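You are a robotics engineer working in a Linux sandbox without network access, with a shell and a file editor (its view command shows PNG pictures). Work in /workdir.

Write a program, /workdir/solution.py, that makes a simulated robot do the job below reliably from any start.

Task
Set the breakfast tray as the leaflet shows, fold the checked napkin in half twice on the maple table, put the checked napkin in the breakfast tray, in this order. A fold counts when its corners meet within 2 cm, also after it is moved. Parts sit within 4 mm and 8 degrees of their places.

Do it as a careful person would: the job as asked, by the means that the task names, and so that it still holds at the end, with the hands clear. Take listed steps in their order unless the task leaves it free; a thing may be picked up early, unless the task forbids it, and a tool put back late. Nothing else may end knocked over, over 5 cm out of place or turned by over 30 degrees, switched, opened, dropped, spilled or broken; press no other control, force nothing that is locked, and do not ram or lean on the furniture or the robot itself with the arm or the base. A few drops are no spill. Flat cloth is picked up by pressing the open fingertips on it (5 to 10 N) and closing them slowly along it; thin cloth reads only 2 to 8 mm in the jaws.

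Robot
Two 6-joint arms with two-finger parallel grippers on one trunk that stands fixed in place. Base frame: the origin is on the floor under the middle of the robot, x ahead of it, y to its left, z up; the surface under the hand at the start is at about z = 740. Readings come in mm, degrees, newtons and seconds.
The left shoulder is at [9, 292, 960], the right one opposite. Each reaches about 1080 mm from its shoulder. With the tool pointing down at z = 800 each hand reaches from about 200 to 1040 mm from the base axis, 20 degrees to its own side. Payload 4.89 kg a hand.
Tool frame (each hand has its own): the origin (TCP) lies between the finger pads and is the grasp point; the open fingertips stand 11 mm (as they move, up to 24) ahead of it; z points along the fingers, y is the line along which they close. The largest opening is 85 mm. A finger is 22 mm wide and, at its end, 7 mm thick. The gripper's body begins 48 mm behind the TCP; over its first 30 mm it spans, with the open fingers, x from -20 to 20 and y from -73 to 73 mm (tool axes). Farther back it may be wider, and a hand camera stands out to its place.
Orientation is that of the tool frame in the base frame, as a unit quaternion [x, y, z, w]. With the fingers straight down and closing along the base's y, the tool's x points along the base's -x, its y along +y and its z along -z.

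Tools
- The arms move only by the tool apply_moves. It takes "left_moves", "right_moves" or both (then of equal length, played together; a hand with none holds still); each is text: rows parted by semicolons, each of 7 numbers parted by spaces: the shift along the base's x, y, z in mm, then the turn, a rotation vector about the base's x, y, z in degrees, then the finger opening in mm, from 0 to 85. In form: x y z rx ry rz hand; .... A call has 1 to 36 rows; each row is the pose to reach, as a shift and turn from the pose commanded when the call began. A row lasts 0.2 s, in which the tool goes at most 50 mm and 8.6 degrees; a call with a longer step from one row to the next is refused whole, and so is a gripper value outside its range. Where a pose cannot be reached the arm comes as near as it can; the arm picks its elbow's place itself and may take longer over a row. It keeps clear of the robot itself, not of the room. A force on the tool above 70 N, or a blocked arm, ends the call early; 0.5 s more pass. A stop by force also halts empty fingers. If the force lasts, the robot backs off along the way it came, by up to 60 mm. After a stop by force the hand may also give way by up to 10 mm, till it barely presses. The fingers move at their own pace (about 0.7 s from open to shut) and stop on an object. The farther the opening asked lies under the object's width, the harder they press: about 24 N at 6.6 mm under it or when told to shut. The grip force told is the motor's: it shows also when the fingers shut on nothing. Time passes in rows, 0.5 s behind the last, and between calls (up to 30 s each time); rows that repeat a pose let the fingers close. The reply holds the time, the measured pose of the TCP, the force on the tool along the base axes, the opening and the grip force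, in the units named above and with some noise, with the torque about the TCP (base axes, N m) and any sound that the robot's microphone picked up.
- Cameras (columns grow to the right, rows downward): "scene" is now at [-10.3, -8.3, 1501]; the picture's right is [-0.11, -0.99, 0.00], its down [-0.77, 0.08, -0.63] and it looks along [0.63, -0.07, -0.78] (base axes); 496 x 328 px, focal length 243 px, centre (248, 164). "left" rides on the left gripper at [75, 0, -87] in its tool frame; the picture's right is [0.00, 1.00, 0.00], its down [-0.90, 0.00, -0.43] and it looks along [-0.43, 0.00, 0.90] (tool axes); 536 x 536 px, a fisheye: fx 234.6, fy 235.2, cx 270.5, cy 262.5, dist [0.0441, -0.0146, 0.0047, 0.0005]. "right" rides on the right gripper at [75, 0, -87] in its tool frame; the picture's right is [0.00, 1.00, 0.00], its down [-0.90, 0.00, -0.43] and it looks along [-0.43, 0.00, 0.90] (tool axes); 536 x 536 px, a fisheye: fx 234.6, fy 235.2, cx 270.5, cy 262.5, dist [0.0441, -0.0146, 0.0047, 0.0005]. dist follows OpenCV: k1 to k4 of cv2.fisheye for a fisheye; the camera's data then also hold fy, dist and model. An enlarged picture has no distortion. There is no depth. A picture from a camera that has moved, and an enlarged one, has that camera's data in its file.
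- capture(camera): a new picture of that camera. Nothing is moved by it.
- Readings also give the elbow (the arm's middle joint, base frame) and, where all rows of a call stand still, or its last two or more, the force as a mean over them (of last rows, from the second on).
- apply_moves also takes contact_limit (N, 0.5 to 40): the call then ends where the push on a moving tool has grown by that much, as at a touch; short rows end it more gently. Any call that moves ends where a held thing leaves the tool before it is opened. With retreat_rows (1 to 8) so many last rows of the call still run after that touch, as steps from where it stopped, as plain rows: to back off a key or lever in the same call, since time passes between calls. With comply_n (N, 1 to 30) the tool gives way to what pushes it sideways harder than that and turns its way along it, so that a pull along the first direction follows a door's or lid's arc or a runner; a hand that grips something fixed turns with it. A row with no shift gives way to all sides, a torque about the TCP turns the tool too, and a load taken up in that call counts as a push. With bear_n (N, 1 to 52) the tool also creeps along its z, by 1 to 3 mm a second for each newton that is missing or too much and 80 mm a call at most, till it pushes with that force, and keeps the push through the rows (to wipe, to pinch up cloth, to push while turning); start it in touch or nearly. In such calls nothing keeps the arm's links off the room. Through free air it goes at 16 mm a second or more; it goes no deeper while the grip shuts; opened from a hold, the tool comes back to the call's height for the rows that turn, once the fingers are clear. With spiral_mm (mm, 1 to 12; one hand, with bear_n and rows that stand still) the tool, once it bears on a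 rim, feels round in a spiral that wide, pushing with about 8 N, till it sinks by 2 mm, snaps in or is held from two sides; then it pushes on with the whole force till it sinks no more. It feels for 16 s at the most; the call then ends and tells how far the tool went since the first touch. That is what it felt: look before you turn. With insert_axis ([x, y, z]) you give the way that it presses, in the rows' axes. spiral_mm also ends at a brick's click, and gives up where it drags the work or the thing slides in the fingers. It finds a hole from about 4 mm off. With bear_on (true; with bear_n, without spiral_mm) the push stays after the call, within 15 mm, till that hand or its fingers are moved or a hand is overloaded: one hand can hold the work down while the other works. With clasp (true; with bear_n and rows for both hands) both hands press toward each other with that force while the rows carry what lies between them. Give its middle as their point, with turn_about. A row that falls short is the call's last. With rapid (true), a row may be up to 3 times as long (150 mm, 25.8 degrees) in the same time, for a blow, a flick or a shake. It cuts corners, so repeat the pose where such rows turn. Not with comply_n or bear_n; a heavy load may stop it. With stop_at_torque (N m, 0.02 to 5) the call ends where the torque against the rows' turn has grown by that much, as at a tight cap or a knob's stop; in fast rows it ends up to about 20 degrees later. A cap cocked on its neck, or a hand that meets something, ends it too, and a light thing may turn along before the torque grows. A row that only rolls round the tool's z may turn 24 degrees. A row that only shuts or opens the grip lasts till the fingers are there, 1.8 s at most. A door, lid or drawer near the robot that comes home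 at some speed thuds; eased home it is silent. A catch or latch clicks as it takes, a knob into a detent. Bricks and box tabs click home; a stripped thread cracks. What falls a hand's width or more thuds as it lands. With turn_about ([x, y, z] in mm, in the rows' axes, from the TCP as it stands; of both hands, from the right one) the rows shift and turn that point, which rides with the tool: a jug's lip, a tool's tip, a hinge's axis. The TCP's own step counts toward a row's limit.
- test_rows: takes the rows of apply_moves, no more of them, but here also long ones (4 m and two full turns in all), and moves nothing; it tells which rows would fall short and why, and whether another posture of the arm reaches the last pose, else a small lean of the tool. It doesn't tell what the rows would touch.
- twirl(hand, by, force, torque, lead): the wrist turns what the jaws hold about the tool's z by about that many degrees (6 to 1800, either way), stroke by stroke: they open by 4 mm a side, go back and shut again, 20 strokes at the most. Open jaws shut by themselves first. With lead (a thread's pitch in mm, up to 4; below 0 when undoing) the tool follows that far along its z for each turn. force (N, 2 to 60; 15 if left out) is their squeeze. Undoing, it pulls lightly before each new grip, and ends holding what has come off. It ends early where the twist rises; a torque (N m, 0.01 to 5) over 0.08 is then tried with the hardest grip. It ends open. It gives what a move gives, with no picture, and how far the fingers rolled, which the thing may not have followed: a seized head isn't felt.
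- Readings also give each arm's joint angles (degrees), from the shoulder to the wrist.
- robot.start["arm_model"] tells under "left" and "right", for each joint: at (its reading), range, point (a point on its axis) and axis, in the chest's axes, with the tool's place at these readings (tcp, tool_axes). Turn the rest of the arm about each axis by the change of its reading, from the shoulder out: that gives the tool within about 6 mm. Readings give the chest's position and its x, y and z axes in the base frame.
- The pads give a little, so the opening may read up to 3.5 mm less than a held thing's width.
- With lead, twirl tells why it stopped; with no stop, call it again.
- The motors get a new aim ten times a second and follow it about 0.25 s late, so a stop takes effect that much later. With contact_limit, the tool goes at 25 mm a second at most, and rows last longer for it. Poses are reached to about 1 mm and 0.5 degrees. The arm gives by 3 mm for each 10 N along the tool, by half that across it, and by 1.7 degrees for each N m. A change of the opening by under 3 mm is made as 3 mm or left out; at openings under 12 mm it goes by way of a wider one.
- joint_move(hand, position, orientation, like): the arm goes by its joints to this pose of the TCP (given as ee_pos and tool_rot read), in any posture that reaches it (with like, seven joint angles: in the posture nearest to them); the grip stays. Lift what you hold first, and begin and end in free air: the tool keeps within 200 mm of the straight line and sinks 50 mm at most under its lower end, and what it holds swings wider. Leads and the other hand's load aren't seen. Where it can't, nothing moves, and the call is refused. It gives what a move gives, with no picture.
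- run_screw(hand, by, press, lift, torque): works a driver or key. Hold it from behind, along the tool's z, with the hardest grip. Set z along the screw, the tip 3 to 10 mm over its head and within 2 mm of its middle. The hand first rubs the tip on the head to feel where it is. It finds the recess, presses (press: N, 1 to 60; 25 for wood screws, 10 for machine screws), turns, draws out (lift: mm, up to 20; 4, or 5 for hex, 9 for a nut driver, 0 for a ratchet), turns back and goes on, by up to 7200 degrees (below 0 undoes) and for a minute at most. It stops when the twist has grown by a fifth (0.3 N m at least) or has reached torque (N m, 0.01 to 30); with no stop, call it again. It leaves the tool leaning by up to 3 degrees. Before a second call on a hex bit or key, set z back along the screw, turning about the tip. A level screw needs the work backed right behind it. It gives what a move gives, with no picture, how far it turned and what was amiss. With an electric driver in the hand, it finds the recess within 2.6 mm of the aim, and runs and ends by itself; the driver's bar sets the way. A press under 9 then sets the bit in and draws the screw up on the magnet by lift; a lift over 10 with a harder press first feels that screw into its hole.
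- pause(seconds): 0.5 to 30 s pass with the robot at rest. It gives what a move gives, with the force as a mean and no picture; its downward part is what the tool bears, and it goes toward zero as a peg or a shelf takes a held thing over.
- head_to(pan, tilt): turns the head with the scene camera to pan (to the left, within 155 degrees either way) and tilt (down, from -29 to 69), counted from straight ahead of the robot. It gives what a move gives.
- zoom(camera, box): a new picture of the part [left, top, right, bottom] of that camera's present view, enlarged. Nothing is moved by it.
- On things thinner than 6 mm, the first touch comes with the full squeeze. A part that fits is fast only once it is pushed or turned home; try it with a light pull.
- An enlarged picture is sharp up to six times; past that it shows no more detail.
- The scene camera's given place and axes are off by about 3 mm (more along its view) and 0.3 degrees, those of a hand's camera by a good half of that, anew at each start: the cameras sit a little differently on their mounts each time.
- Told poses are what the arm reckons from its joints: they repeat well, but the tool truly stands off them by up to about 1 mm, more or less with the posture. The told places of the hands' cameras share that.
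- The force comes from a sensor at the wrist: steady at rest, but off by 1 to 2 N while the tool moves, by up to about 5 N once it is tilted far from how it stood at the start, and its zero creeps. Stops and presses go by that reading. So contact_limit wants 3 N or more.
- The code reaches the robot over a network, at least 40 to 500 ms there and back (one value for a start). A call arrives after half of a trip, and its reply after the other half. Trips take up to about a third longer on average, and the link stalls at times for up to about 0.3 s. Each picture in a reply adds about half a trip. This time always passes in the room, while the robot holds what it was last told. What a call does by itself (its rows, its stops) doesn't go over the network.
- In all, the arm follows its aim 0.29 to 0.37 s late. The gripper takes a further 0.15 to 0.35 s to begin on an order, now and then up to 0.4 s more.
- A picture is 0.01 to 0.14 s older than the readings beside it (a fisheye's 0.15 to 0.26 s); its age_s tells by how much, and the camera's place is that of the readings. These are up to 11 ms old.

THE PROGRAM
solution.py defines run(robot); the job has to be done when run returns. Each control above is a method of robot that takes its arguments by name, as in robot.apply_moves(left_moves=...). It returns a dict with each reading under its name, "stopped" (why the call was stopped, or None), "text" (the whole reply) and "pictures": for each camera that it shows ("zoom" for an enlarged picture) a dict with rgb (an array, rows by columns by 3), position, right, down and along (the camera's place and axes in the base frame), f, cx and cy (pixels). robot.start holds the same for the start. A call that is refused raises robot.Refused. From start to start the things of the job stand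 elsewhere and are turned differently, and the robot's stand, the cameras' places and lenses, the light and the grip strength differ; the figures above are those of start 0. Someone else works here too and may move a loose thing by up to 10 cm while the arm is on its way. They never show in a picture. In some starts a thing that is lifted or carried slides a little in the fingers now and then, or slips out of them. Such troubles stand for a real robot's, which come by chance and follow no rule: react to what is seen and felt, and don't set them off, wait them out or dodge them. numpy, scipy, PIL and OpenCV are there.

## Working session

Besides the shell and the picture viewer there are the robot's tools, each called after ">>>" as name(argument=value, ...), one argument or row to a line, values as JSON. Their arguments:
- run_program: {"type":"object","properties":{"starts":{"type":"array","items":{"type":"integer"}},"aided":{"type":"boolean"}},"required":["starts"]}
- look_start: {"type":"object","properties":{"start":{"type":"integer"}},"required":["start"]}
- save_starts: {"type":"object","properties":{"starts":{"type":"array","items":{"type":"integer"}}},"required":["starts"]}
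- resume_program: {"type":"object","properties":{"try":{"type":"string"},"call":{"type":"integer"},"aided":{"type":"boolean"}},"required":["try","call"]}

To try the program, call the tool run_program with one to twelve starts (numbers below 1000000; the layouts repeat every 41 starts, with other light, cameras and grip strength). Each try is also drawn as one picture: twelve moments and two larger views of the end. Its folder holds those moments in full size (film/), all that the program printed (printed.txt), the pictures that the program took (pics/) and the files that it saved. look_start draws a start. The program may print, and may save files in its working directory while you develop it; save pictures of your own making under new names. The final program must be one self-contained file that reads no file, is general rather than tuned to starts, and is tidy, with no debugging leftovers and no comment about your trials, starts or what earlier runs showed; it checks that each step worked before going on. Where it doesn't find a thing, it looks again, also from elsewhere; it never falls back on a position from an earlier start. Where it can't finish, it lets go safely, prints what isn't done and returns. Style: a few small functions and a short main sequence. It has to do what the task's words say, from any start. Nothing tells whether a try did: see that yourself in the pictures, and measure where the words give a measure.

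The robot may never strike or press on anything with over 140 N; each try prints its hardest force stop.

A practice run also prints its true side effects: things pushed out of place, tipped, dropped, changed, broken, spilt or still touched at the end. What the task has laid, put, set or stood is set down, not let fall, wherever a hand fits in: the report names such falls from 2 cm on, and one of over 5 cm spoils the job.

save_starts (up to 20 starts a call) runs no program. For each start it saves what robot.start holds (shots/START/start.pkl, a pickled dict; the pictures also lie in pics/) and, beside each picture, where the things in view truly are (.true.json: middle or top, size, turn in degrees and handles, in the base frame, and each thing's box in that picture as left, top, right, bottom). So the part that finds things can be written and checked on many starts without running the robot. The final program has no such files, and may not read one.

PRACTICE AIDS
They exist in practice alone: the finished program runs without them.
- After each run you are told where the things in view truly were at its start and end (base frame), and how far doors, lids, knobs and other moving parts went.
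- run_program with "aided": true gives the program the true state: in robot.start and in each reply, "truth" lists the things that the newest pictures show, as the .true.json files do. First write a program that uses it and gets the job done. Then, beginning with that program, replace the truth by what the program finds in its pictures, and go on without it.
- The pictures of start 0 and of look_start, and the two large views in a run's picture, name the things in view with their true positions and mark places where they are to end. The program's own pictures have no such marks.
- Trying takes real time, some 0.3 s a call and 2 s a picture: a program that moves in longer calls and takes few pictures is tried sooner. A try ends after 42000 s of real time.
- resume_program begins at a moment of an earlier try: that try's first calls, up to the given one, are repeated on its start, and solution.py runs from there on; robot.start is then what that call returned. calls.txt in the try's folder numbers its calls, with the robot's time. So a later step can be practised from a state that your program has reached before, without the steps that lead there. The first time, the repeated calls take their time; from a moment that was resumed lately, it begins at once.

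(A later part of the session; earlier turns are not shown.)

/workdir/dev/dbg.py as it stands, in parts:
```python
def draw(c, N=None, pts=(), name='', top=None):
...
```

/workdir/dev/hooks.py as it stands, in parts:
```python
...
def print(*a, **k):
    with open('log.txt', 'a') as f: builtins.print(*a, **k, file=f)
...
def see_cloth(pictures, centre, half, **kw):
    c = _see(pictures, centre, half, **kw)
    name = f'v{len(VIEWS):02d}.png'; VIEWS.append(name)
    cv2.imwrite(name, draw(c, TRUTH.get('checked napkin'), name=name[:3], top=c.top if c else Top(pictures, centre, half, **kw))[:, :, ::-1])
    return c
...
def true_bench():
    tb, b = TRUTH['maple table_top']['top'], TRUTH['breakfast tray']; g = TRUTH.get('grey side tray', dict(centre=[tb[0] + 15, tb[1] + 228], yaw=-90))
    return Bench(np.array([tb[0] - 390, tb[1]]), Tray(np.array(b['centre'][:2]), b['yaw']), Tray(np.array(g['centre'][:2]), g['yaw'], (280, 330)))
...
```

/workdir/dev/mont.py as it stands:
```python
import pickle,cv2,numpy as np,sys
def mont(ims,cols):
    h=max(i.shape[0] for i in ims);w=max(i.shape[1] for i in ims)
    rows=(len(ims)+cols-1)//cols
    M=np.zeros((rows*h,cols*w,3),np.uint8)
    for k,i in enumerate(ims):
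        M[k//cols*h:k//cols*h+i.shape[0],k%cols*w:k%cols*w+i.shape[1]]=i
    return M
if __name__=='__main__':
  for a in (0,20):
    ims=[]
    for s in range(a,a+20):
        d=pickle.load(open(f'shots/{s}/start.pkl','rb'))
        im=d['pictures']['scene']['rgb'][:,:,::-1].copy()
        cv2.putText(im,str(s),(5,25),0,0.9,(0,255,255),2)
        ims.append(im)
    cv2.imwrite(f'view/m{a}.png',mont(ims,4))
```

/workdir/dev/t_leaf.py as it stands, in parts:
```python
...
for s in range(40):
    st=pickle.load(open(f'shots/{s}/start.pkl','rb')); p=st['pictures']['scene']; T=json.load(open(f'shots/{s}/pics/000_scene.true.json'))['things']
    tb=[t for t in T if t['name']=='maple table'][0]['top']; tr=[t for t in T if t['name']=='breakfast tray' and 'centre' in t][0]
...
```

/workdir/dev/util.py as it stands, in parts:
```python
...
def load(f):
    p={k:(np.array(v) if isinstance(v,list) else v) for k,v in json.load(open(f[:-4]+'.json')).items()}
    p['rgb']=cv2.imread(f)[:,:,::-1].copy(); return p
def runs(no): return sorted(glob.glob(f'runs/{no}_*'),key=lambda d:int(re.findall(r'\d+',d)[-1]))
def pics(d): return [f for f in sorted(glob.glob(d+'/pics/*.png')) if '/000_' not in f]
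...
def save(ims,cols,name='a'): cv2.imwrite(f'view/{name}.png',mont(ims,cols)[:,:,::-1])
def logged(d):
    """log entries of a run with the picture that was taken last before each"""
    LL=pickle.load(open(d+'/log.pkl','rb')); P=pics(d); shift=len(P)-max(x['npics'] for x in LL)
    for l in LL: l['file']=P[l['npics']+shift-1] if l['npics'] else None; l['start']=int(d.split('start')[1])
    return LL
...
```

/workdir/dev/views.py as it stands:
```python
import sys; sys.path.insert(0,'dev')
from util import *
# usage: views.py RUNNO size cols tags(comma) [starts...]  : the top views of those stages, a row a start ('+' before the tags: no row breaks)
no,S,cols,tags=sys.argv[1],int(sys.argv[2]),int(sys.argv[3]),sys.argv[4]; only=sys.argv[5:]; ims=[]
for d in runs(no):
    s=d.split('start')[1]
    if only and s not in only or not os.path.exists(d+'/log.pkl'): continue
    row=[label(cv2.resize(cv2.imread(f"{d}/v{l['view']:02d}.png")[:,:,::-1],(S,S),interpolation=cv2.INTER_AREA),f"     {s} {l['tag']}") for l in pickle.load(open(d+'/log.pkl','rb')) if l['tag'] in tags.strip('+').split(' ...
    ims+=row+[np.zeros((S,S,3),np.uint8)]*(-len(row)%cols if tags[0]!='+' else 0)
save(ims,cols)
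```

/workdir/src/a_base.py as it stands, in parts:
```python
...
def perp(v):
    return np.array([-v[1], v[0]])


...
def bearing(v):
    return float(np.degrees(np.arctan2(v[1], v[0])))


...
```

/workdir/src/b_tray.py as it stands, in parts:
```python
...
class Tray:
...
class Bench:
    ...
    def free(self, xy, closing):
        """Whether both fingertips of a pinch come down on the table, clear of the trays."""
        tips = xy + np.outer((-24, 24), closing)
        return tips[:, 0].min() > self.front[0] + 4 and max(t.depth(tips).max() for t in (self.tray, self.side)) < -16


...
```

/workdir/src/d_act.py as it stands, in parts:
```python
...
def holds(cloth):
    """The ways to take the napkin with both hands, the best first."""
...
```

View /workdir/view/b.png

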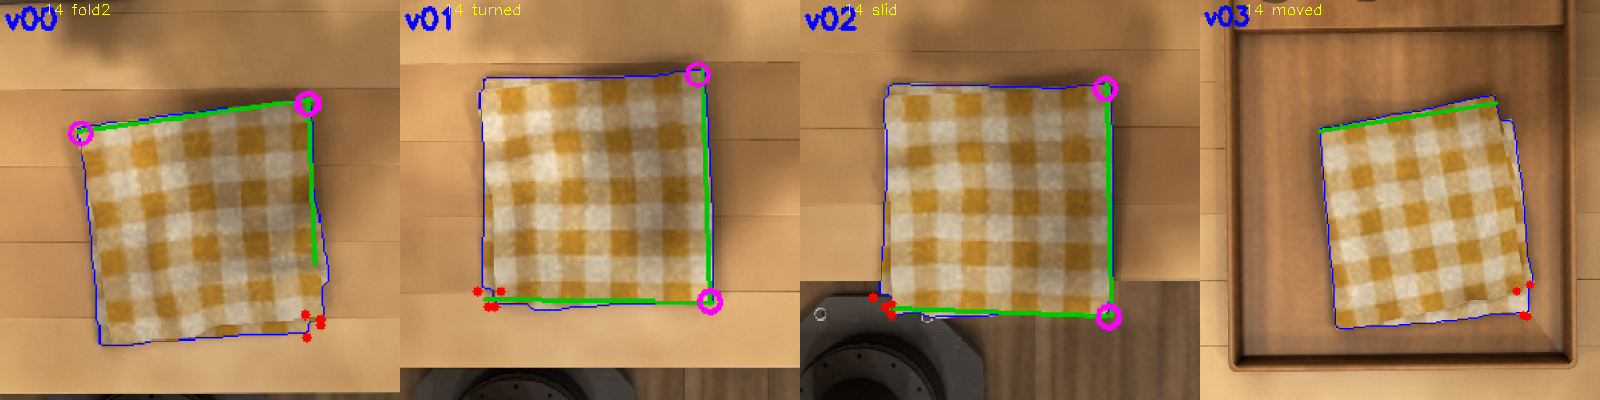

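View /workdir/view/a.png

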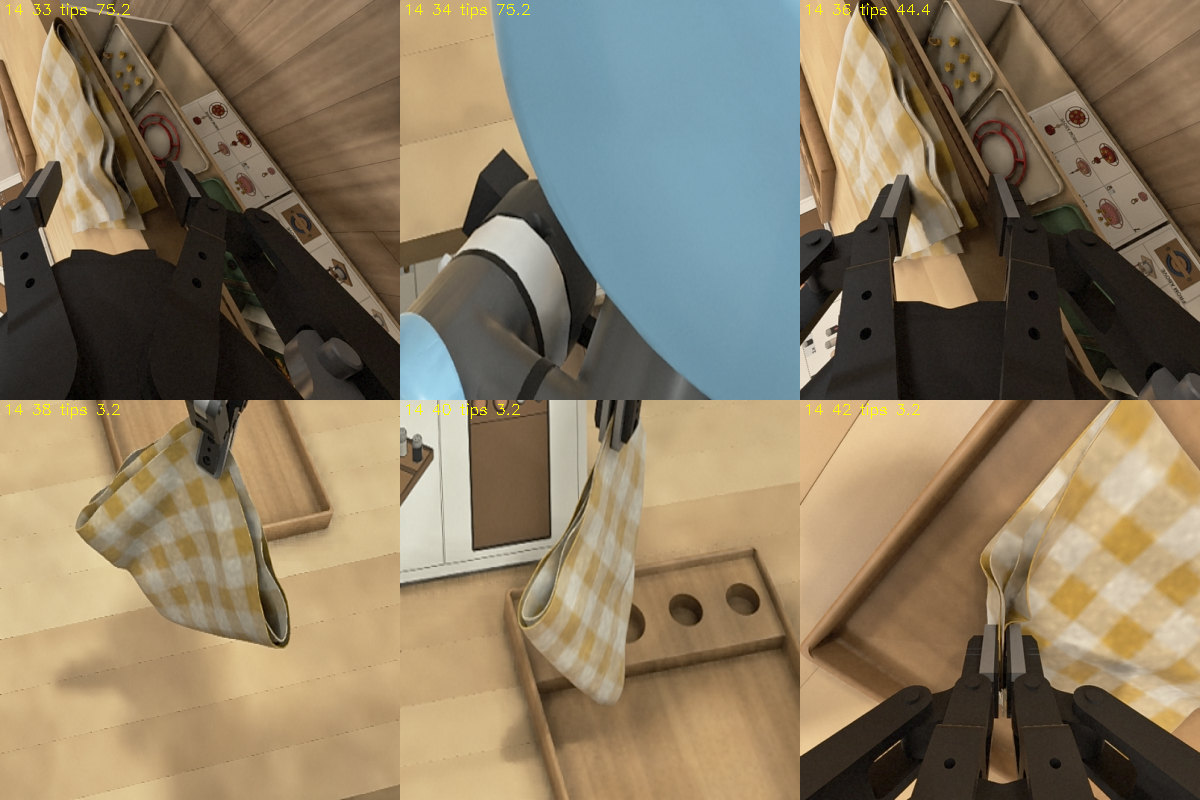

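```bash
cd /workdir && sed -n '150,160p' runs/016_start14/calls.txt | cut -c1-700
```

```text
150 227.8 s test_rows
151 227.9 s test_rows
152 230.3 s apply_moves
153 232.3 s apply_moves
154 232.5 s zoom
155 232.7 s zoom
156 234.9 s apply_moves
157 235.1 s zoom
158 238.9 s apply_moves
159 239.1 s zoom
160 243.8 s apply_moves
```

```bash
cd /workdir
python dev/views.py 010 210 8 look,fold1 2 4 7 10 19 21 24 28; for s in 2 4 7 10 19 21 24 28; do echo "== $s"; grep -E '^(look|heap|half|fold1)' runs/010_start$s/log.txt | sed -E 's/call [0-9]+ //; s/real [0-9]+ //; s/\[short[^]]*\]/[short]/g; s/true .*//; s/\[STOP call [0-9]+: stopped in row [0-9]+/[STOP/' | cut -c1-200; done
```

```text
== 2
heap v0 t 6 open 0.21 top 75 [147, 4, 183, 126, 147, 181] pinch [8.4] [1]
look v1 t 31 open 0.22 top 42 [127, 70, 201, 133, 70, 260] pinch [2.0] [1]
look v2 t 55 open 0.53 top 40 [228, 280, 160, 128, 179, 342] pinch [7.2, 1.6] [1, 1] hold 145 c0 turn 158/-22 w [2.0, 1.6]
look v3 t 82 open 0.57 top 37 [229, 213, 145, 211, 305, 247] pinch [2.0, 2.0] [1, 0] hold 263 c2 turn -8/-8 w [2.0, 1.6]
half v5 t 101 open 0.5 top 126 [177, 180, 149, 242, 230, 279] w [2.0, 1.6] seen [None, [18.0, -125.0]] 
half v7 t 109 open 0.5 top 125 [175, 181, 148, 244, 231, 279] w [2.0, 1.6] seen [None, [21.0, -129.0]] 
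look v8 t 118 open 0.51 top 31 [112, 180, 68, 228, 187, 242] [short] pinch [2.0, 4.0] [0, 1] hold 113 c0 turn 90/-90 w [2.0, 2.0]
look v9 t 148 open 0.37 top 43 [113, 158, 124, 133, 217, 153] pinch [2.0, 7.2] [2, 0] [STOP (right hand): the held thing left the tool; the comma] hold 150 c1 turn 85/85 w [1.6, 0.0]
look v10 t 174 open 0.17 top 66 [87, 69, 123, 15, 116, 101] pinch [1.6] [1]
look v11 t 198 open 0.31 top 41 [121, 252, 214, 160, 373, 39] pinch [1.6] [1]
look v12 t 223 open 0.48 top 30 [190, 121, 258, 224, 307, 214]
== 4
== 7
heap v0 t 6 open 0.25 top 51 [105, 21, 191, 193, 121, 175] pinch [2.3] [1]
look v1 t 30 open 0.45 top 35 [130, 84, 240, 234, 155, 295] pinch [2.1, 2.1] [1, 1] hold 116 c0 turn -8/-8 w [1.6, 2.1]
look v2 t 55 open 0.54 top 41 [269, 125, 196, 102, 260, 251] pinch [2.1, 2.1] [1, 1] hold 136 c1 turn 13/13 w [2.1, 2.1]
look v3 t 80 open 0.55 top 37 [203, 144, 246, 240, 298, 282] [short] pinch [2.1, 2.1] [1, 1] hold 149 c1 turn 100/-80 w [2.1, 2.1]
look v4 t 108 open 0.47 top 40 [199, 151, 174, 155, 244, 238] [short] [short] [short] pinch [2.3, 2.1] [1, 0] hold 165 c1 turn 92/-88 w [2.3, 2.1]
look v5 t 135 open 0.53 top 52 [284, 171, 169, 141, 265, 270] pinch [2.1, 2.1] [0, 0] hold 263 c2 turn 4/4 w [2.1, 2.1]
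half v7 t 153 open 0.59 top 119 [292, 173, 285, 181, 338, 339] w [2.1, 2.1] seen [[40.0, 144.0], [36.0, -136.0]] 
half v9 t 161 open 0.58 top 119 [294, 173, 286, 180, 339, 339] w [2.1, 2.1] seen [[38.0, 144.0], [36.0, -136.0]] 
look v10 t 168 open 0.62 top 30 [289, 123, 286, 115, 310, 313] pinch [2.1, 2.1] [1, 0] hold 263 c2 turn -1/-1 w [2.1, 2.1]
half v12 t 186 open 0.61 top 120 [291, 197, 295, 192, 352, 351] w [2.1, 2.1] seen [[28.0, 143.0], [30.0, -145.0]] 
fold1 v13 t 198 open 0.51 top 15 [294, 5, 294, 3, 296, 292] box [296, 144, 296, 144] stray 3 [[26.0, -149.0, 3.0], [27.0, 145.0, 1.0], [32.0, 147.0, 2.0], [28.0, -147.0, 4.0]] [short] [short] hold 114
== 10
heap v0 t 6 open 0.21 top 63 [102, 16, 182, 95, 116, 165] pinch [6.0] [1]
look v1 t 30 open 0.43 top 30 [174, 201, 242, 171, 72, 234] pinch [2.4, 2.4] [0, 1] hold 263 c2 turn -26/-26 w [2.4, 2.4]
half v3 t 50 open 0.49 top 137 [278, 188, 287, 158, 350, 311] w [2.4, 2.4] seen [[72.0, 163.0], [45.0, -107.0]] 
half v5 t 57 open 0.49 top 138 [280, 188, 287, 156, 352, 309] w [2.4, 2.4] seen [[76.0, 165.0], [45.0, -104.0]] 
look v6 t 65 open 0.5 top 38 [283, 96, 280, 105, 324, 271] pinch [2.0, 2.0] [1, 1] hold 218 c1 turn -5/-5 w [2.0, 2.0]
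look v7 t 90 open 0.62 top 32 [267, 126, 289, 109, 302, 301] pinch [2.0, 2.0] [1, 0] hold 263 c2 turn 1/1 w [2.0, 2.0]
half v9 t 110 open 0.61 top 119 [289, 189, 294, 194, 351, 346] w [2.0, 2.0] seen [[26.0, 143.0], [33.0, -142.0]] 
fold1 v10 t 122 open 0.52 top 11 [288, 14, 294, 9, 295, 287] box [296, 147, 296, 147] stray 5 [[19.0, 147.0, 1.0], [23.0, -141.0, 1.0], [35.0, -148.0, 1.0], [28.0, 146.0, 2.0]] pinch [4.8, 4.1] [1, 1]
half v12 t 142 open 0.31 top 119 [186, 6, 184, 10, 183, 186] w [2.4, 3.6] seen [[27.0, 68.0], [32.0, -74.0]] 
== 19
heap v0 t 5 open 0.23 top 66 [111, 21, 185, 163, 127, 165] pinch [3.1] [1]
look v1 t 29 open 0.4 top 40 [72, 231, 200, 224, 161, 279] pinch [0.0, 2.4] [1, 1] hold 126 c1 turn -21/-21 w [0.0, 2.4]
look v2 t 51 open 0.27 top 64 [145, 121, 117, 151, 192, 9] pinch [6.0] [0] [STOP (right hand): the held thing left the tool; the comma]
look v3 t 72 open 0.27 top 47 [151, 117, 116, 159, 205, 8] pinch [4.3] [0]
look v4 t 96 open 0.31 top 52 [231, 72, 162, 137, 286, 129] pinch [0.0] [1]
look v5 t 110 open 0.33 top 45 [229, 80, 171, 136, 293, 129] pinch [1.9] [0]
look v6 t 133 open 0.38 top 27 [186, 191, 253, 102, 345, 134] pinch [2.4, 4.1] [0, 1] hold 122 c0 turn -7/-7 w [2.4, 2.4]
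look v7 t 158 open 0.3 top 30 [211, 95, 217, 98, 306, 125] pinch [4.1] [1]
look v8 t 181 open 0.46 top 25 [257, 117, 174, 251, 359, 160] pinch [1.9, 1.9] [0, 0] hold 125 c1 turn 169/-11 w [1.9, 1.9]
look v9 t 207 open 0.56 top 35 [251, 248, 165, 191, 314, 277] [short] pinch [1.9, 4.1] [0, 0] hold 263 c2 turn -102/78 w [1.9, 1.7] [STOP (right hand): the held thing left the tool; the comma]
look v10 t 234 open 0.35 top 44 [187, 173, 242, 62, 185, 206]
== 21
heap v0 t 6 open 0.2 top 67 [113, 18, 174, 137, 124, 155] pinch [3.7] [1]
look v1 t 29 open 0.55 top 37 [80, 202, 212, 234, 186, 305] pinch [4.8, 2.0] [1, 1] [STOP (right hand): the force on the tool passed its limit] [STOP call 27: stopped in row 2 (right hand): the held t
look v2 t 57 open 0.24 top 55 [52, 82, 41, 84, 57, 121] pinch [3.7] [1]
look v3 t 80 open 0.45 top 30 [54, 226, 83, 159, 201, 200] pinch [1.7, 2.7] [1, 1] hold 122 c0 turn -153/27 w [1.7, 2.4]
look v4 t 105 open 0.58 top 32 [171, 280, 155, 156, 229, 295] pinch [2.0, 2.0] [1, 0] hold 211 c1 turn -8/-8 w [2.0, 2.0]
look v5 t 130 open 0.67 top 21 [147, 281, 119, 281, 309, 312] pinch [2.0, 2.4] [1, 0] hold 263 c2 turn -0/-0 w [2.0, 2.4]
half v7 t 148 open 0.59 top 119 [169, 283, 184, 285, 341, 327] w [2.0, 2.4] seen [[37.0, 137.0], [43.0, -155.0]] 
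fold1 v8 t 160 open 0.46 top 22 [14, 293, 32, 254, 281, 266] box [296, 132, 296, 132] stray 5 [[53.0, -140.0, 8.0], [58.0, -152.0, 12.0], [48.0, 141.0, 3.0], [65.0, 114.0, 2.0]] pinch [1.7, 4.8] [0, 0
half v10 t 182 open 0.31 top 119 [14, 198, 32, 219, 197, 218] w [1.7, 4.8] seen [[18.0, 82.0], [22.0, -61.0]] 
== 24
heap v0 t 6 open 0.21 top 64 [111, 21, 167, 158, 107, 169] pinch [8.1] [1]
look v1 t 33 open 0.56 top 36 [104, 138, 198, 254, 80, 336] pinch [3.1, 2.5] [0, 1] [STOP (right hand): the held thing left the tool; the comm] hold 263 c2 turn 127/-53 w [2.8, 0.0]
look v2 t 62 open 0.29 top 48 [90, 70, 68, 63, 80, 119] pinch [1.9] [1]
look v3 t 89 open 0.43 top 31 [150, 73, 187, 174, 194, 209] pinch [8.4] [0] [STOP (right hand): the held thing left the tool; the comma]
look v4 t 114 open 0.44 top 33 [157, 84, 189, 167, 197, 221] pinch [4.7] [1]
look v5 t 140 open 0.54 top 26 [254, 71, 263, 103, 185, 333] pinch [1.9, 1.9] [1, 0] hold 118 c1 turn 143/-37 w [1.9, 1.9]
look v6 t 169 open 0.5 top 36 [158, 194, 192, 257, 281, 286] [short] pinch [3.1, 1.9] [1, 1] hold 155 c1 turn 96/-84 w [1.9, 1.9]
look v7 t 200 open 0.66 top 36 [211, 213, 178, 225, 292, 293] [short] pinch [3.1, 1.9] [1, 1] hold 150 c0 turn 99/-81 w [3.1, 1.9]
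look v8 t 229 open 0.52 top 48 [219, 123, 139, 130, 183, 240]
== 28
heap v0 t 7 open 0.22 top 53 [116, 35, 140, 136, 129, 106] pinch [5.9] [1]
look v1 t 36 open 0.34 top 39 [146, 85, 163, 237, 163, 243] pinch [1.9] [1]
look v2 t 65 open 0.61 top 31 [187, 196, 193, 200, 9, 384] pinch [1.9] [0]
look v3 t 95 open 0.45 top 44 [149, 155, 217, 236, 29, 365] pinch [1.9] [1]
look v4 t 124 open 0.64 top 30 [201, 192, 175, 167, 11, 367] pinch [1.9] [1]
look v5 t 153 open 0.61 top 27 [111, 259, 249, 230, 195, 340] pinch [1.9] [1]
look v6 t 183 open 0.67 top 30 [197, 206, 166, 172, 47, 367] pinch [1.9] [1]
look v7 t 214 open 0.62 top 31 [118, 228, 274, 232, 166, 349] pinch [4.7, 1.9] [1, 1] hold 138 c0 turn 52/52 w [1.6, 1.9]
look v8 t 247 open 0.63 top 30 [140, 196, 89, 283, 278, 243]grep: runs/010_start4/log.txt: No such file or directory
```

View /workdir/view/a.png

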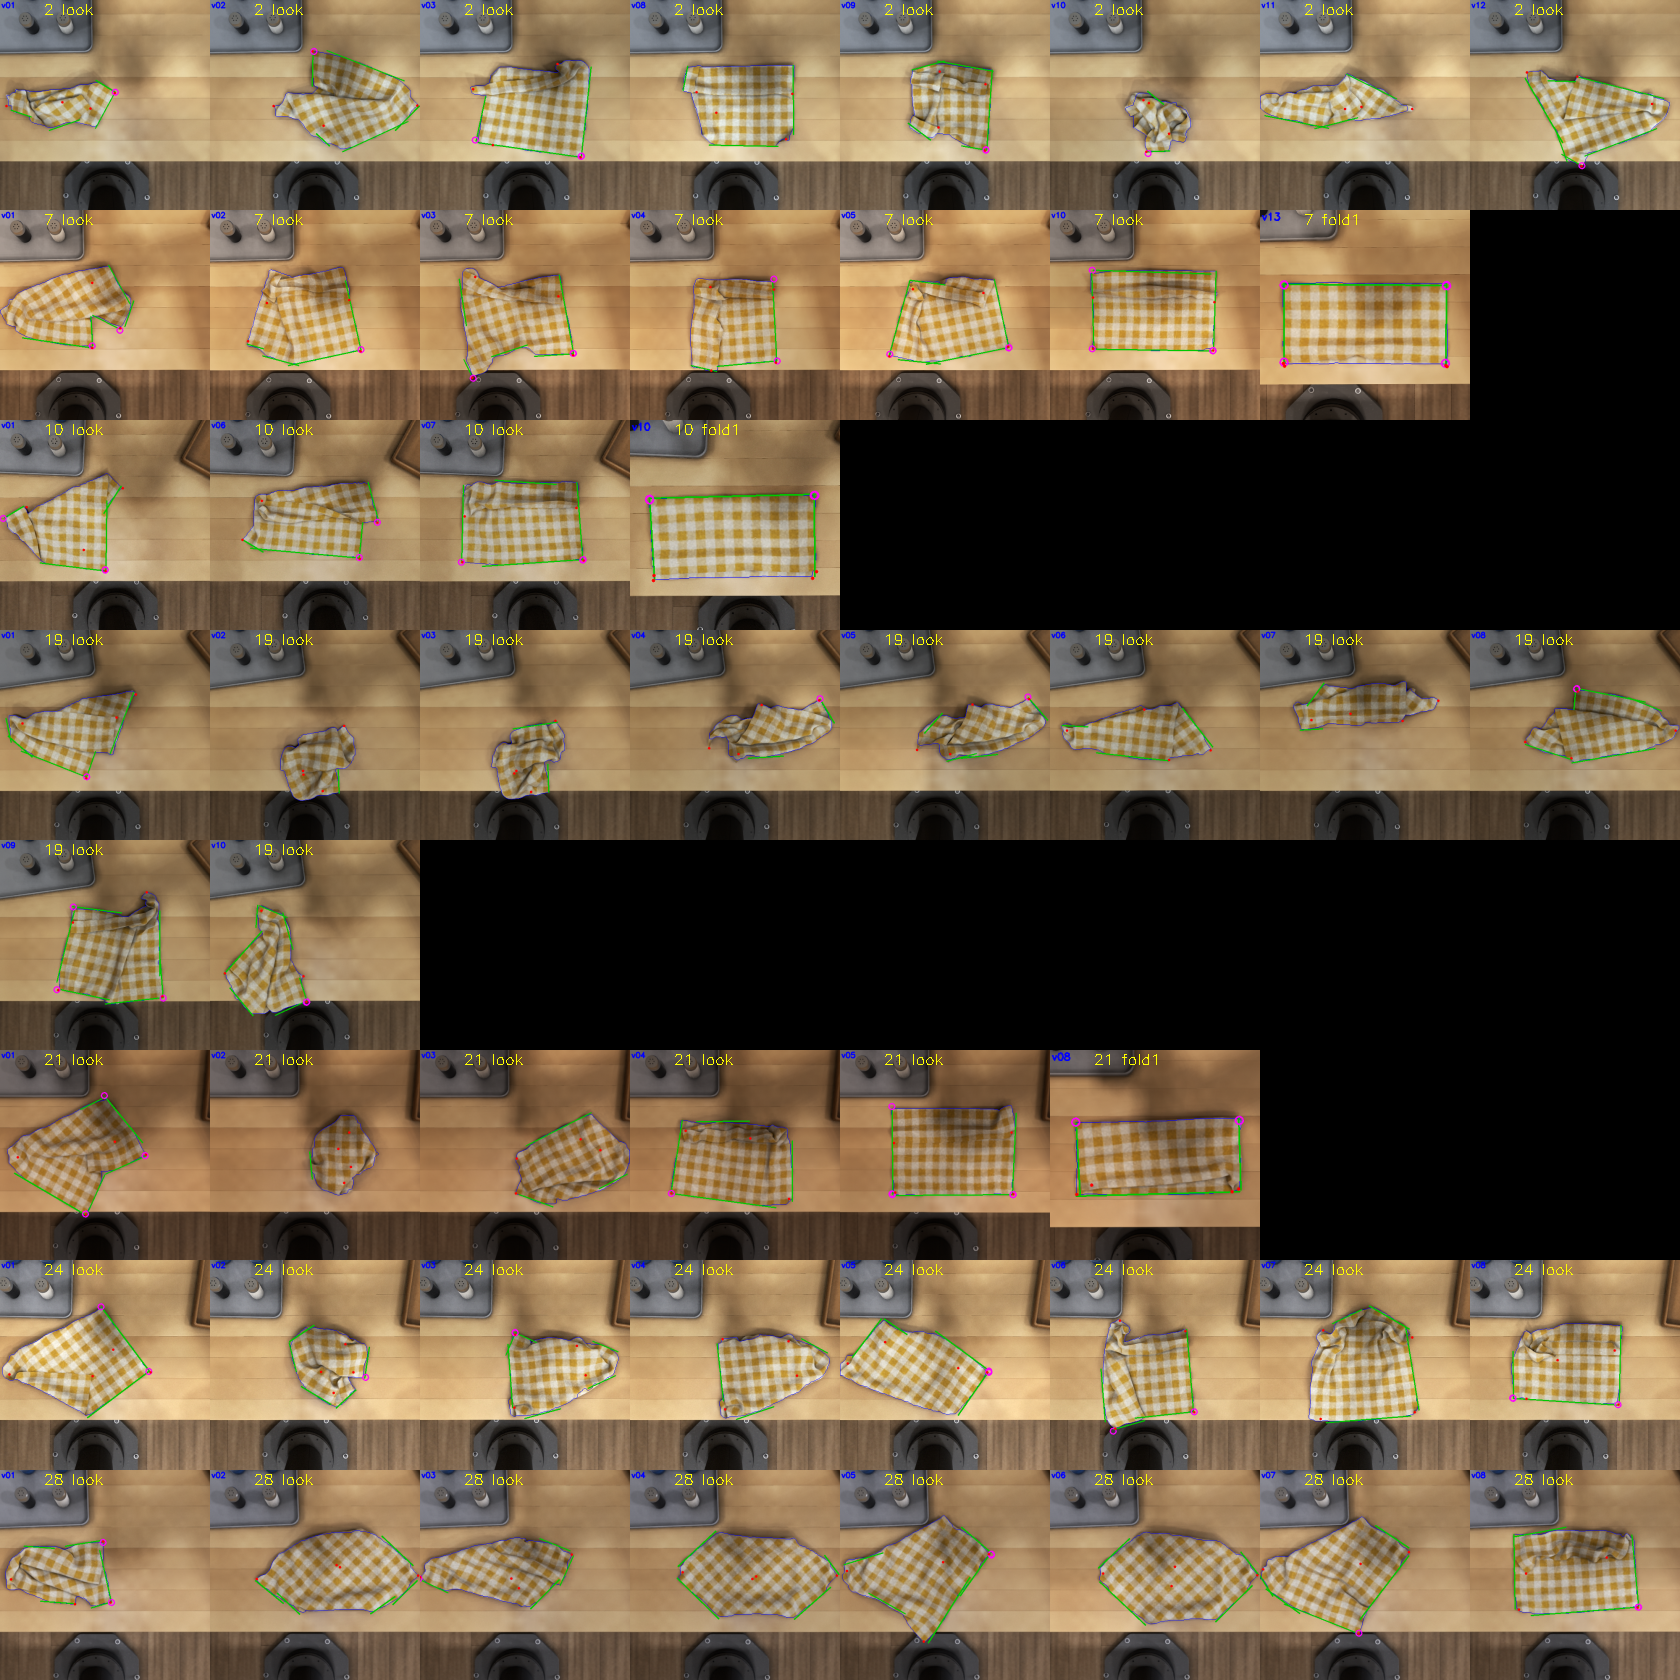

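```bash
cd /workdir && cat src/b_tray.py && cat dev/util.py dev/dbg.py dev/fake.py && python - <<'E'
import json,glob
for s in (0,5,14):
    for f in sorted(glob.glob(f'shots/{s}/pics/*scene*.true.json')):
        d=json.load(open(f)); d=d if isinstance(d,list) else d.get('things',d)
        print([ (t['name'],t.get('top'),t.get('size')) for t in d if 'table' in t['name'] or 'tray' in t['name']])
E
```

```text
# ---------------------------------------------------------------- seeing the table, the trays and the parts

FLOOR = TABLE + 4.5     # floor of either tray
BLOCK = TABLE + 17      # top of the block with the holes
HOLES = ((-88.3, 21), (-22.5, 21), (37.9, 16), (93.4, 16))    # place along the row, radius
ROW = 120.9             # distance of the row from the tray's middle
EGG_RADII = (21.1, 24.7, 31.3)      # across, to the blunt end, to the point
EGG_SEAT = 25.0         # height of an egg's foot above that of its cup


@dataclass
class Tray:
    centre: np.ndarray
    yaw: float
    size: tuple = (250, 330)

    def at(self, along, across):
        return self.centre + along * heading(self.yaw) + across * heading(self.yaw + 90)

    def hole(self, k):
        return self.at(HOLES[k][0], ROW)

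    def depth(self, xy):
        """How far a place lies inside the outline; below 0 outside."""
        offset = np.asarray(xy) - self.centre
        return np.minimum(self.size[0] / 2 - np.abs(offset @ heading(self.yaw)),
                          self.size[1] / 2 - np.abs(offset @ heading(self.yaw + 90)))


@dataclass
class Bench:
    front: np.ndarray   # middle of the table's front edge
    tray: Tray
    side: Tray

    @property
    def lane(self):
        """The place on the front edge behind which the napkin is folded."""
        return self.front + (0, 45)

    def free(self, xy, closing):
        """Whether both fingertips of a pinch come down on the table, clear of the trays."""
        tips = xy + np.outer((-24, 24), closing)
        return tips[:, 0].min() > self.front[0] + 4 and max(t.depth(tips).max() for t in (self.tray, self.side)) < -16


@dataclass
class Kind:
    """A round part. It is gripped `waist` above its foot, `ahead` in front of the TCP."""
    name: str
    profile: tuple      # heights and radii of what shows
    width: float
    waist: float
    ahead: float
    clear: float        # least score of a sighting

    @property
    def height(self):
        return self.profile[-1][0]


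CUP = Kind('egg cup', ((0, 19.5), (21, 19.5), (22, 22), (43.5, 24.5)), 49, 43, 0, 0.4)
EGG = Kind('egg', ((18, 20), (24, 21), (34, 20), (42, 17.3), (49, 12.8), (54, 6.3), (55.5, 1)), 41, 24.2, 15, 0.14)
SALT = Kind('salt shaker', ((0, 14.5), (56.5, 14.5)), 30, 44, 0, 0.06)
PEPPER = Kind('pepper shaker', SALT.profile, 30, 44, 0, 0.06)


def cells(top, radius):
    steps = np.arange(-int(radius / top.scale), int(radius / top.scale) + 1) * top.scale
    return np.dstack(np.meshgrid(steps, steps, indexing='ij'))


def contrast(image, depth, band):
    """How much higher an image is just inside a shape than just outside; `depth` is 0 on its outline."""
    weight = depth * np.exp(-(depth / band) ** 2 / 2)
    weight /= np.where(weight > 0, weight[weight > 0].sum(), -weight[weight < 0].sum())
    return cv2.filter2D(np.asarray(image, np.float32), -1, weight.astype(np.float32))


def peaks(top, score, centre, radius, least):
    """The places near a centre where a score has a high point above `least`, the highest first."""
    high = np.argwhere((score == ndimage.maximum_filter(score, int(25 / top.scale))) & (score > least) & top.seen)
    found = []
    for cell in sorted(high, key=lambda cell: -score[tuple(cell)]):
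        if dist(top.world(cell), centre[:2]) < radius:
            patch = cv2.getRectSubPix(np.asarray(score, np.float32), (5, 5), tuple(map(float, cell[::-1])))
            patch = cv2.resize(patch, (25, 25), interpolation=cv2.INTER_CUBIC)
            found.append(top.world(cell + (np.array(np.unravel_index(patch.argmax(), patch.shape)) - 12) / 5))
    return found


def see_rectangle(top, image, size, least):
    grid = cells(top, np.hypot(*size) / 2 + 30)

    def fit(yaw):
        depth = np.minimum(size[0] / 2 - np.abs(grid @ heading(yaw)), size[1] / 2 - np.abs(grid @ heading(yaw + 90)))
        score = contrast(image * top.seen, depth, 9)
        return score.max(), yaw, np.unravel_index(score.argmax(), score.shape)

    rough = max(map(fit, range(0, 180, 4)))[1]
    score, yaw, cell = max(map(fit, np.arange(rough - 3, rough + 3.1, 0.5)))
    return Tray(top.world(cell), yaw) if score > least else None


def hole_score(top, k, band):
    return contrast(-top.light, HOLES[k][1] - np.linalg.norm(cells(top, 35), axis=-1), band)


def see_tray(top, known=None):
    """The breakfast tray: darker and redder than the table, with the holes at one end."""
    tray = see_rectangle(top, np.clip((top.red - 0.2 * top.light) * 6, 0, 1) * (top.yellow > -0.15), (250, 330), 0.25)
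    if tray is None:
        return None
    ways = tray, Tray(tray.centre, tray.yaw - 180)
    if known:
        return min(ways, key=lambda way: abs(wrap(way.yaw - known.yaw, 360)))
    return max(ways, key=lambda way: sum(top.at(hole_score(top, k, 5), way.hole(k)) for k in range(4)))


def see_side_tray(top):
    grey = (top.yellow < -0.25) & (np.abs(top.red + 0.25) < 0.15) & (top.light < -0.2)
    return see_rectangle(top, grey, (280, 330), 0.35)


def see_front(top):
    """The middle of the table's front edge."""
    wood = (top.seen & (np.abs(top.red) < 0.2) & (np.abs(top.yellow) < 0.2) & (top.light > -0.8))
    wood = largest(morph(wood, cv2.MORPH_OPEN, 15 / top.scale))
    columns = wood.sum(0) * top.scale > 150
    front = np.median(wood.argmax(0)[columns])
    rows = wood[int(front + 200 / top.scale):int(front + 750 / top.scale)]
    return top.world((front - 0.5, np.median(rows.argmax(1)))) + (0, 640)


def silhouette(top, profile, foot):
    heights = np.linspace(profile[0][0], profile[-1][0], 20)
    sizes = (top.eye[2] - top.z) / (top.eye[2] - foot[2] - heights)
    grid = cells(top, 75)
    return np.max([radius * size - np.linalg.norm(grid - (foot[:2] - top.eye[:2]) * (size - 1), axis=-1)
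                   for radius, size in zip(np.interp(heights, *np.transpose(profile)), sizes)], 0)


def dot_rings(top):
    """Responds to the six holes in a shaker's cap."""
    level = np.log(blur(top.rgb[..., 1], 0.4 / top.scale) + 8)
    disc = cv2.getStructuringElement(cv2.MORPH_ELLIPSE, (2 * int(2.5 / top.scale) + 1,) * 2)
    dots = blur(cv2.morphologyEx(level, cv2.MORPH_BLACKHAT, disc), 0.5 / top.scale)

    def ring(first):
        shifts = (5.5 / top.scale * heading(a) for a in range(first, first + 360, 60))
        return [cv2.warpAffine(dots, np.array([[1, 0, b], [0, 1, a]]), dots.shape[::-1]) for a, b in shifts]

    return np.max([np.min(ring(a), 0) - np.mean(ring(a + 30), 0) for a in range(0, 60, 10)], 0)


def is_white(picture, xy, foot):
    """Tells the salt from the pepper by the side that faces the camera."""
    facing = bearing(picture['position'][:2] - xy)
    side = [(*(xy + 15 * heading(facing + a)), foot + z) for a in (-25, 0, 25) for z in (18, 25, 32)]
    cap = [(*(xy + 10 * heading(a)), foot + SALT.height) for a in range(0, 360, 45)]
    levels = [ndimage.map_coordinates(picture['rgb'][..., 2], project(picture, p).T[::-1], order=0) for p in (side, cap)]
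    return np.median(levels[0]) > 0.7 * np.median(levels[1])


def see_parts(picture, kind, foot, radius, scale=0.5):
    """The feet of the upright parts of a kind within `radius` of `foot`."""
    shaker = kind in (SALT, PEPPER)
    top = Top([picture], foot, radius + 55, foot[2] + (kind.height if shaker else kind.waist), scale)
    if shaker:
        score = dot_rings(top)
    else:
        tint = -top.red - top.yellow if kind is CUP else top.red
        score = contrast(tint, silhouette(top, kind.profile, foot), 3 * scale)
    score = np.where(morph(top.seen, cv2.MORPH_ERODE, 30 / scale), score, 0)
    return [np.array([*xy, foot[2]]) for xy in peaks(top, score, foot, radius, kind.clear)
            if not shaker or is_white(picture, xy, foot[2]) == (kind is SALT)]


def see_hole(picture, k, xy):
    top = Top([picture], xy, 45, BLOCK, 0.4)
    return next(iter(peaks(top, hole_score(top, k, 0.8), xy, 14, 0.25)), None)


def egg_outline(eye, centre, axis):
    """Points of an egg's outline as a camera sees it, and the outward directions there."""
    view = unit(centre - eye)
    side, turn = unit(np.cross(view, (0, 0, 1))), np.linspace(0, 2 * np.pi, 72, endpoint=False)[:, None]
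    normal = np.cos(turn) * side + np.sin(turn) * np.cross(side, view) - view * 23 / dist(centre, eye)
    across, rise = EGG_RADII[0], normal @ axis
    length = np.where(rise > 0, EGG_RADII[2], EGG_RADII[1])
    point = across ** 2 * normal + ((length ** 2 - across ** 2) * rise)[:, None] * axis
    return centre + point / np.sqrt((point * normal).sum(1))[:, None], normal
import json,glob,cv2,numpy as np,pickle,re,sys,os
sys.path.insert(0,os.path.dirname(__file__))
from mont import mont
def load(f):
    p={k:(np.array(v) if isinstance(v,list) else v) for k,v in json.load(open(f[:-4]+'.json')).items()}
    p['rgb']=cv2.imread(f)[:,:,::-1].copy(); return p
def runs(no): return sorted(glob.glob(f'runs/{no}_*'),key=lambda d:int(re.findall(r'\d+',d)[-1]))
def pics(d): return [f for f in sorted(glob.glob(d+'/pics/*.png')) if '/000_' not in f]
def label(im,t): cv2.putText(im,str(t),(3,14),0,0.5,(255,255,0),1); return im
def save(ims,cols,name='a'): cv2.imwrite(f'view/{name}.png',mont(ims,cols)[:,:,::-1])
def logged(d):
    """log entries of a run with the picture that was taken last before each"""
    LL=pickle.load(open(d+'/log.pkl','rb')); P=pics(d); shift=len(P)-max(x['npics'] for x in LL)
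    for l in LL: l['file']=P[l['npics']+shift-1] if l['npics'] else None; l['start']=int(d.split('start')[1])
    return LL
def calibrated(l):
    from scipy.spatial.transform import Rotation
    p=load(l['file'])
    if p['position'][2]<1400 and 'offset' in l:
        q=l['pose']['right']; p['position']=p['position']+Rotation.from_euler('ZXY',[q[3],q[5],180-q[4]],degrees=True).apply(l['offset'])
    return p


def draw(c, N=None, pts=(), name='', top=None):
    top = top or c.top
    im = top.rgb.astype(np.uint8).copy()
    px = lambda q: tuple(int(round(v)) for v in ((np.asarray(q[:2]) - top.origin) / top.scale)[::-1])
    if c is not None:
        cv2.drawContours(im, cv2.findContours(c.mask.astype(np.uint8), 0, 1)[0], -1, (0, 0, 255), 1)
        for h in c.hems:
            cv2.line(im, px(h.start), px(h.end), (0, 200, 0), 2)
            for q in (h.first_corner, h.last_corner):
                if q is not None: cv2.circle(im, px(q.tip), 7, (255, 0, 255), 2)
    for q in (N['own_corners'] if N else []): cv2.circle(im, px(q), 3, (255, 0, 0), -1)
    for q in pts: cv2.drawMarker(im, px(q), (0, 0, 0), 0, 14, 2)
    im = im[::-1, ::-1].copy(); cv2.putText(im, name, (3, 18), 0, 0.6, (0, 0, 255), 2); return im
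"""kinematic stand-in to catch typos: python dev/fake.py START"""
import sys,pickle,json,os,numpy as np,importlib.util,tempfile
from scipy.spatial.transform import Rotation as Rot
sys.path.insert(0,'/workdir/dev'); from kin import Arm
class Fake:
    class Refused(Exception): pass
    def __init__(s,n):
        s.start=pickle.load(open(f'/workdir/shots/{n}/start.pkl','rb')); s.r=dict(s.start); s.r["stopped"]=None; s.r["right_ft_force"]=[0,0,0]
        s.start['truth']=json.load(open(f'/workdir/shots/{n}/pics/000_scene.true.json'))['things']
        s.arm={h:Arm(s.start['arm_model'][h],np.array([0,0,960.])) for h in ('left','right')}; s.q={h:s.arm[h].q0.copy() for h in s.arm}
        s.mount={h:(np.array(s.r[h+'_ee_pos']),Rot.from_quat(s.r[h+'_tool_rot'])) for h in s.arm}; s.scene=None
    def apply_moves(s,**k):
        r=dict(s.r)
        for h in s.arm:
            if h+'_moves' not in k: continue
            T=np.array([[float(v) for v in row.split()] for row in k[h+'_moves'].split(';')]); assert len(T)<=36
            p0,R0=np.array(r[h+'_ee_pos']),Rot.from_quat(r[h+'_tool_rot']); p,R=p0,R0; m=3 if k.get('rapid') else 1
            for t in T:
                p1,R1=p0+t[:3],Rot.from_rotvec(t[3:6],degrees=True)*R0
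                assert np.linalg.norm(p1-p)<=50*m and np.degrees((R1*R.inv()).magnitude())<=8.6*m and 0<=t[6]<=85,(t,k); p,R=p1,R1
                q,ok=s.arm[h].ik(p,R.as_matrix(),s.q[h])
                if ok: s.q[h]=q
                if not ok or (q<s.arm[h].lim[:,0]).any() or (q>s.arm[h].lim[:,1]).any(): print('UNREACHABLE',h,p.round(),ok,np.degrees(q).round())
            if 'contact_limit' in k: p[2]=max(p[2],765)
            r[h+'_ee_pos'],r[h+'_tool_rot'],r[h+'_gripper_width']=list(p),list(R.as_quat()),t[6]+2
        r['time_s']=round(r['time_s']+len(T)*.2+.7,1); s.r=r; return r
    def pause(s,seconds): return s.r
    def head_to(s,**k): return s.r
    def test_rows(s,**k): return dict(text='')
    def pic(s,camera):
        p=dict(s.start['pictures'][camera])
        if s.scene and camera!='scene': p=s.scene(s,camera)
        elif camera!='scene': p=dict(s.start['pictures']['scene'])
        return p
    def capture(s,camera): return dict(s.r,pictures={camera:s.start['pictures'][camera]})
    def zoom(s,camera,box):
        assert box[0]<box[2] and box[1]<box[3],box
        return dict(s.r,pictures={'zoom':s.pic(camera)})
def square(centre,yaw,size=(293,293),edge=332):
    """a drawn top view of a flat napkin"""
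    n=1600; a=(np.arange(n)-n/2); X=700-a[:,None]+0*a; Y=-100-a[None,:]+0*a[:,None]; c,s_=np.cos(np.radians(yaw)),np.sin(np.radians(yaw))
    u=(X-centre[0])*c+(Y-centre[1])*s_+size[0]/2; v=-(X-centre[0])*s_+(Y-centre[1])*c+size[1]/2
    k=((np.cos((u-4.4)*2*np.pi/33.5)>0)*1+(np.cos((v-4.4)*2*np.pi/33.5)>0))/2
    col=np.array([185,170,150.])*(1-k[...,None])+np.array([175,125,45.])*k[...,None]
    im=np.where(((u>0)&(u<size[0])&(v>0)&(v<size[1]))[...,None],col,np.array([180,142,100.]))+np.random.randn(n,n,3)*2
    return dict(rgb=im.clip(0,255).astype(np.uint8),position=np.array([700,-100,100742.]),right=np.array([0,-1.,0]),down=np.array([-1.,0,0]),along=np.array([0,0,-1.]),f=1e5,cx=n/2,cy=n/2)
if __name__=='__main__':
    spec=importlib.util.spec_from_file_location('sol','/workdir/solution.py'); m=importlib.util.module_from_spec(spec); spec.loader.exec_module(m)
    os.chdir(tempfile.mkdtemp()); f=Fake(int(sys.argv[1])); tb=[t for t in f.start['truth'] if t['name']=='maple table'][0]['top']
    N=[t for t in f.start['truth'] if 'napkin' in t['name']][0]; e=tb[0]-390; y=tb[1]+45; flat=square((e+190,y),0); strip=square((e+120,y),0,(146,293)); strip2=square((e+190,y),0,(293,146)); quad=square((e+120,y),3,(146,146)); heap=square(N['centre'],30,(120,120))
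    def scene(s,c):
        tags=[l['tag'] for l in m.LOG]; n=tags.count('opened')
        if n>=2: return quad if s.r['right_ee_pos'][0]<600 else square(np.array(s.r['right_ee_pos'][:2])-(50,0),20,(146,146))
        if n==1: return strip2 if 'fold1' in tags else strip
        return heap if s.r['right_ee_pos'][0]>680 else flat
    f.scene=scene
    N['own_corners']=[[e+45,y-70,741]]*4
    m.run(f)
    print(open('log.txt').read()[:3000])
[('breakfast tray', None, [250.0, 330.0, 22.0]), ('maple table', [722.0, -90.0, 740.0], [1280.0, 780.0]), ('breakfast tray', [694.0, -474.0, 745.0], [236.0, 238.0]), ('grey side tray', None, [280.0, 330.0, 18.0])]
[('breakfast tray', None, [250.0, 330.0, 22.0]), ('maple table', [722.0, 10.0, 740.0], [1280.0, 780.0]), ('breakfast tray', [642.0, -283.0, 745.0], [236.0, 238.0]), ('grey side tray', None, [280.0, 330.0, 18.0])]
[('breakfast tray', None, [250.0, 330.0, 22.0]), ('maple table', [722.0, -140.0, 740.0], [1280.0, 780.0]), ('breakfast tray', [685.0, -459.0, 745.0], [236.0, 238.0]), ('grey side tray', None, [280.0, 330.0, 18.0])]
```

```bash
cd /workdir && cat > dev/t_holds.py <<'E'
import sys; sys.path.insert(0,'dev')
from util import *
from multiprocessing import Pool
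exec(''.join(open(f).read() for f in sorted(glob.glob('src/[a-d]_*.py'))+['dev/dbg.py']))
def one(job):
    s,l,files=job
    T={t['name']+('_top' if 'top' in t else ''):t for t in json.load(open(f'shots/{s}/pics/000_scene.true.json'))['things']}
    tb,b=T['maple table_top']['top'],T['breakfast tray']; g=T.get('grey side tray',dict(centre=[tb[0]+15,tb[1]+228],yaw=-90))
    bench=Bench(np.array([tb[0]-398,tb[1]]),Tray(np.array(b['centre'][:2]),b['yaw']),Tray(np.array(g['centre'][:2]),g['yaw'],(280,330)))
    c=see_cloth([load(f) for f in files],np.array([tb[0]-390+125,tb[1]+45]),250)
    H=holds(c); ok=[h for h in H if all(bench.free(p,perp(a)) for p,a in zip(h.places,h.directions))]
    txt=f"{s} v{l['view']} hems {[(round(h.length),round(bearing(h.along))) for h in c.hems]} best {[(round(h.span),h.corners,round(h.turn)) for h in H[:1]]} free {[(round(h.span),h.corners,round(h.turn)) for h in ok[:2]]}"
    return txt,cv2.resize(draw(c,l['N'],ok[0].places if ok else (),f"{s} v{l['view']}"),(330,330),interpolation=cv2.INTER_AREA)
jobs=[]
for d in runs(sys.argv[1]):
    s=d.split('start')[1]
    if s not in sys.argv[2:] or not os.path.exists(d+'/log.pkl'): continue
    P=pics(d)
    for l in logged(d):
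        if l['tag']=='look': i=P.index(l['file']); jobs.append((s,l,P[i-3:i+1]))
R=Pool(4).map(one,jobs)
for t,_ in R: print(t)
save([im for _,im in R],5)
E
python dev/t_holds.py 010 28 24 && nproc
```

```text
24 v1 hems [(190, 37), (184, -53)] best [(263, 2, 127)] free [(263, 2, 127), (161, 1, 127)]
24 v2 hems [(82, -121), (75, -9), (70, -166), (70, 125), (64, -47)] best [] free []
24 v3 hems [(152, -176), (88, -75), (72, -65), (65, 68), (57, 157), (57, 64)] best [] free []
24 v4 hems [(137, -174), (94, -71), (71, 61)] best [] free []
24 v5 hems [(155, 54), (125, -35), (114, 143), (66, 56)] best [(118, 1, 143)] free [(118, 1, 143)]
24 v6 hems [(195, 5), (140, -84), (126, -175), (77, -74)] best [(263, 2, 13)] free [(155, 1, 96), (131, 1, 96)]
24 v7 hems [(203, -86), (202, 9), (110, 60), (77, 116)] best [(151, 0, 4)] free [(150, 0, 99), (126, 0, 99)]
24 v8 hems [(247, -94), (185, -1), (112, -180)] best [(263, 2, -3)] free [(263, 2, -3), (221, 1, -3)]
28 v1 hems [(127, 13), (90, 99), (84, -94), (73, 86), (49, -74)] best [] free []
28 v2 hems [(102, 46), (85, -129), (81, -45), (71, -55), (74, -133)] best [] free []
28 v3 hems [(97, -45), (78, -24), (77, 68), (73, -116)] best [] free []
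28 v4 hems [(139, -134), (123, 133), (115, -48), (56, 37)] best [] free []
28 v5 hems [(185, -32), (122, -35), (100, -119), (92, 49), (98, 107)] best [(133, 0, 58)] free []
28 v6 hems [(150, -133), (123, -45), (102, 134), (68, 38)] best [] free []
28 v7 hems [(193, -112), (190, -38), (99, -125), (95, 56), (62, -147)] best [(150, 1, -21)] free [(141, 0, -22), (138, 0, 52)]
28 v8 hems [(255, -86), (178, -179), (171, 5), (128, 100)] best [(215, 1, 4)] free [(215, 1, 4), (191, 1, 4)]
2
```

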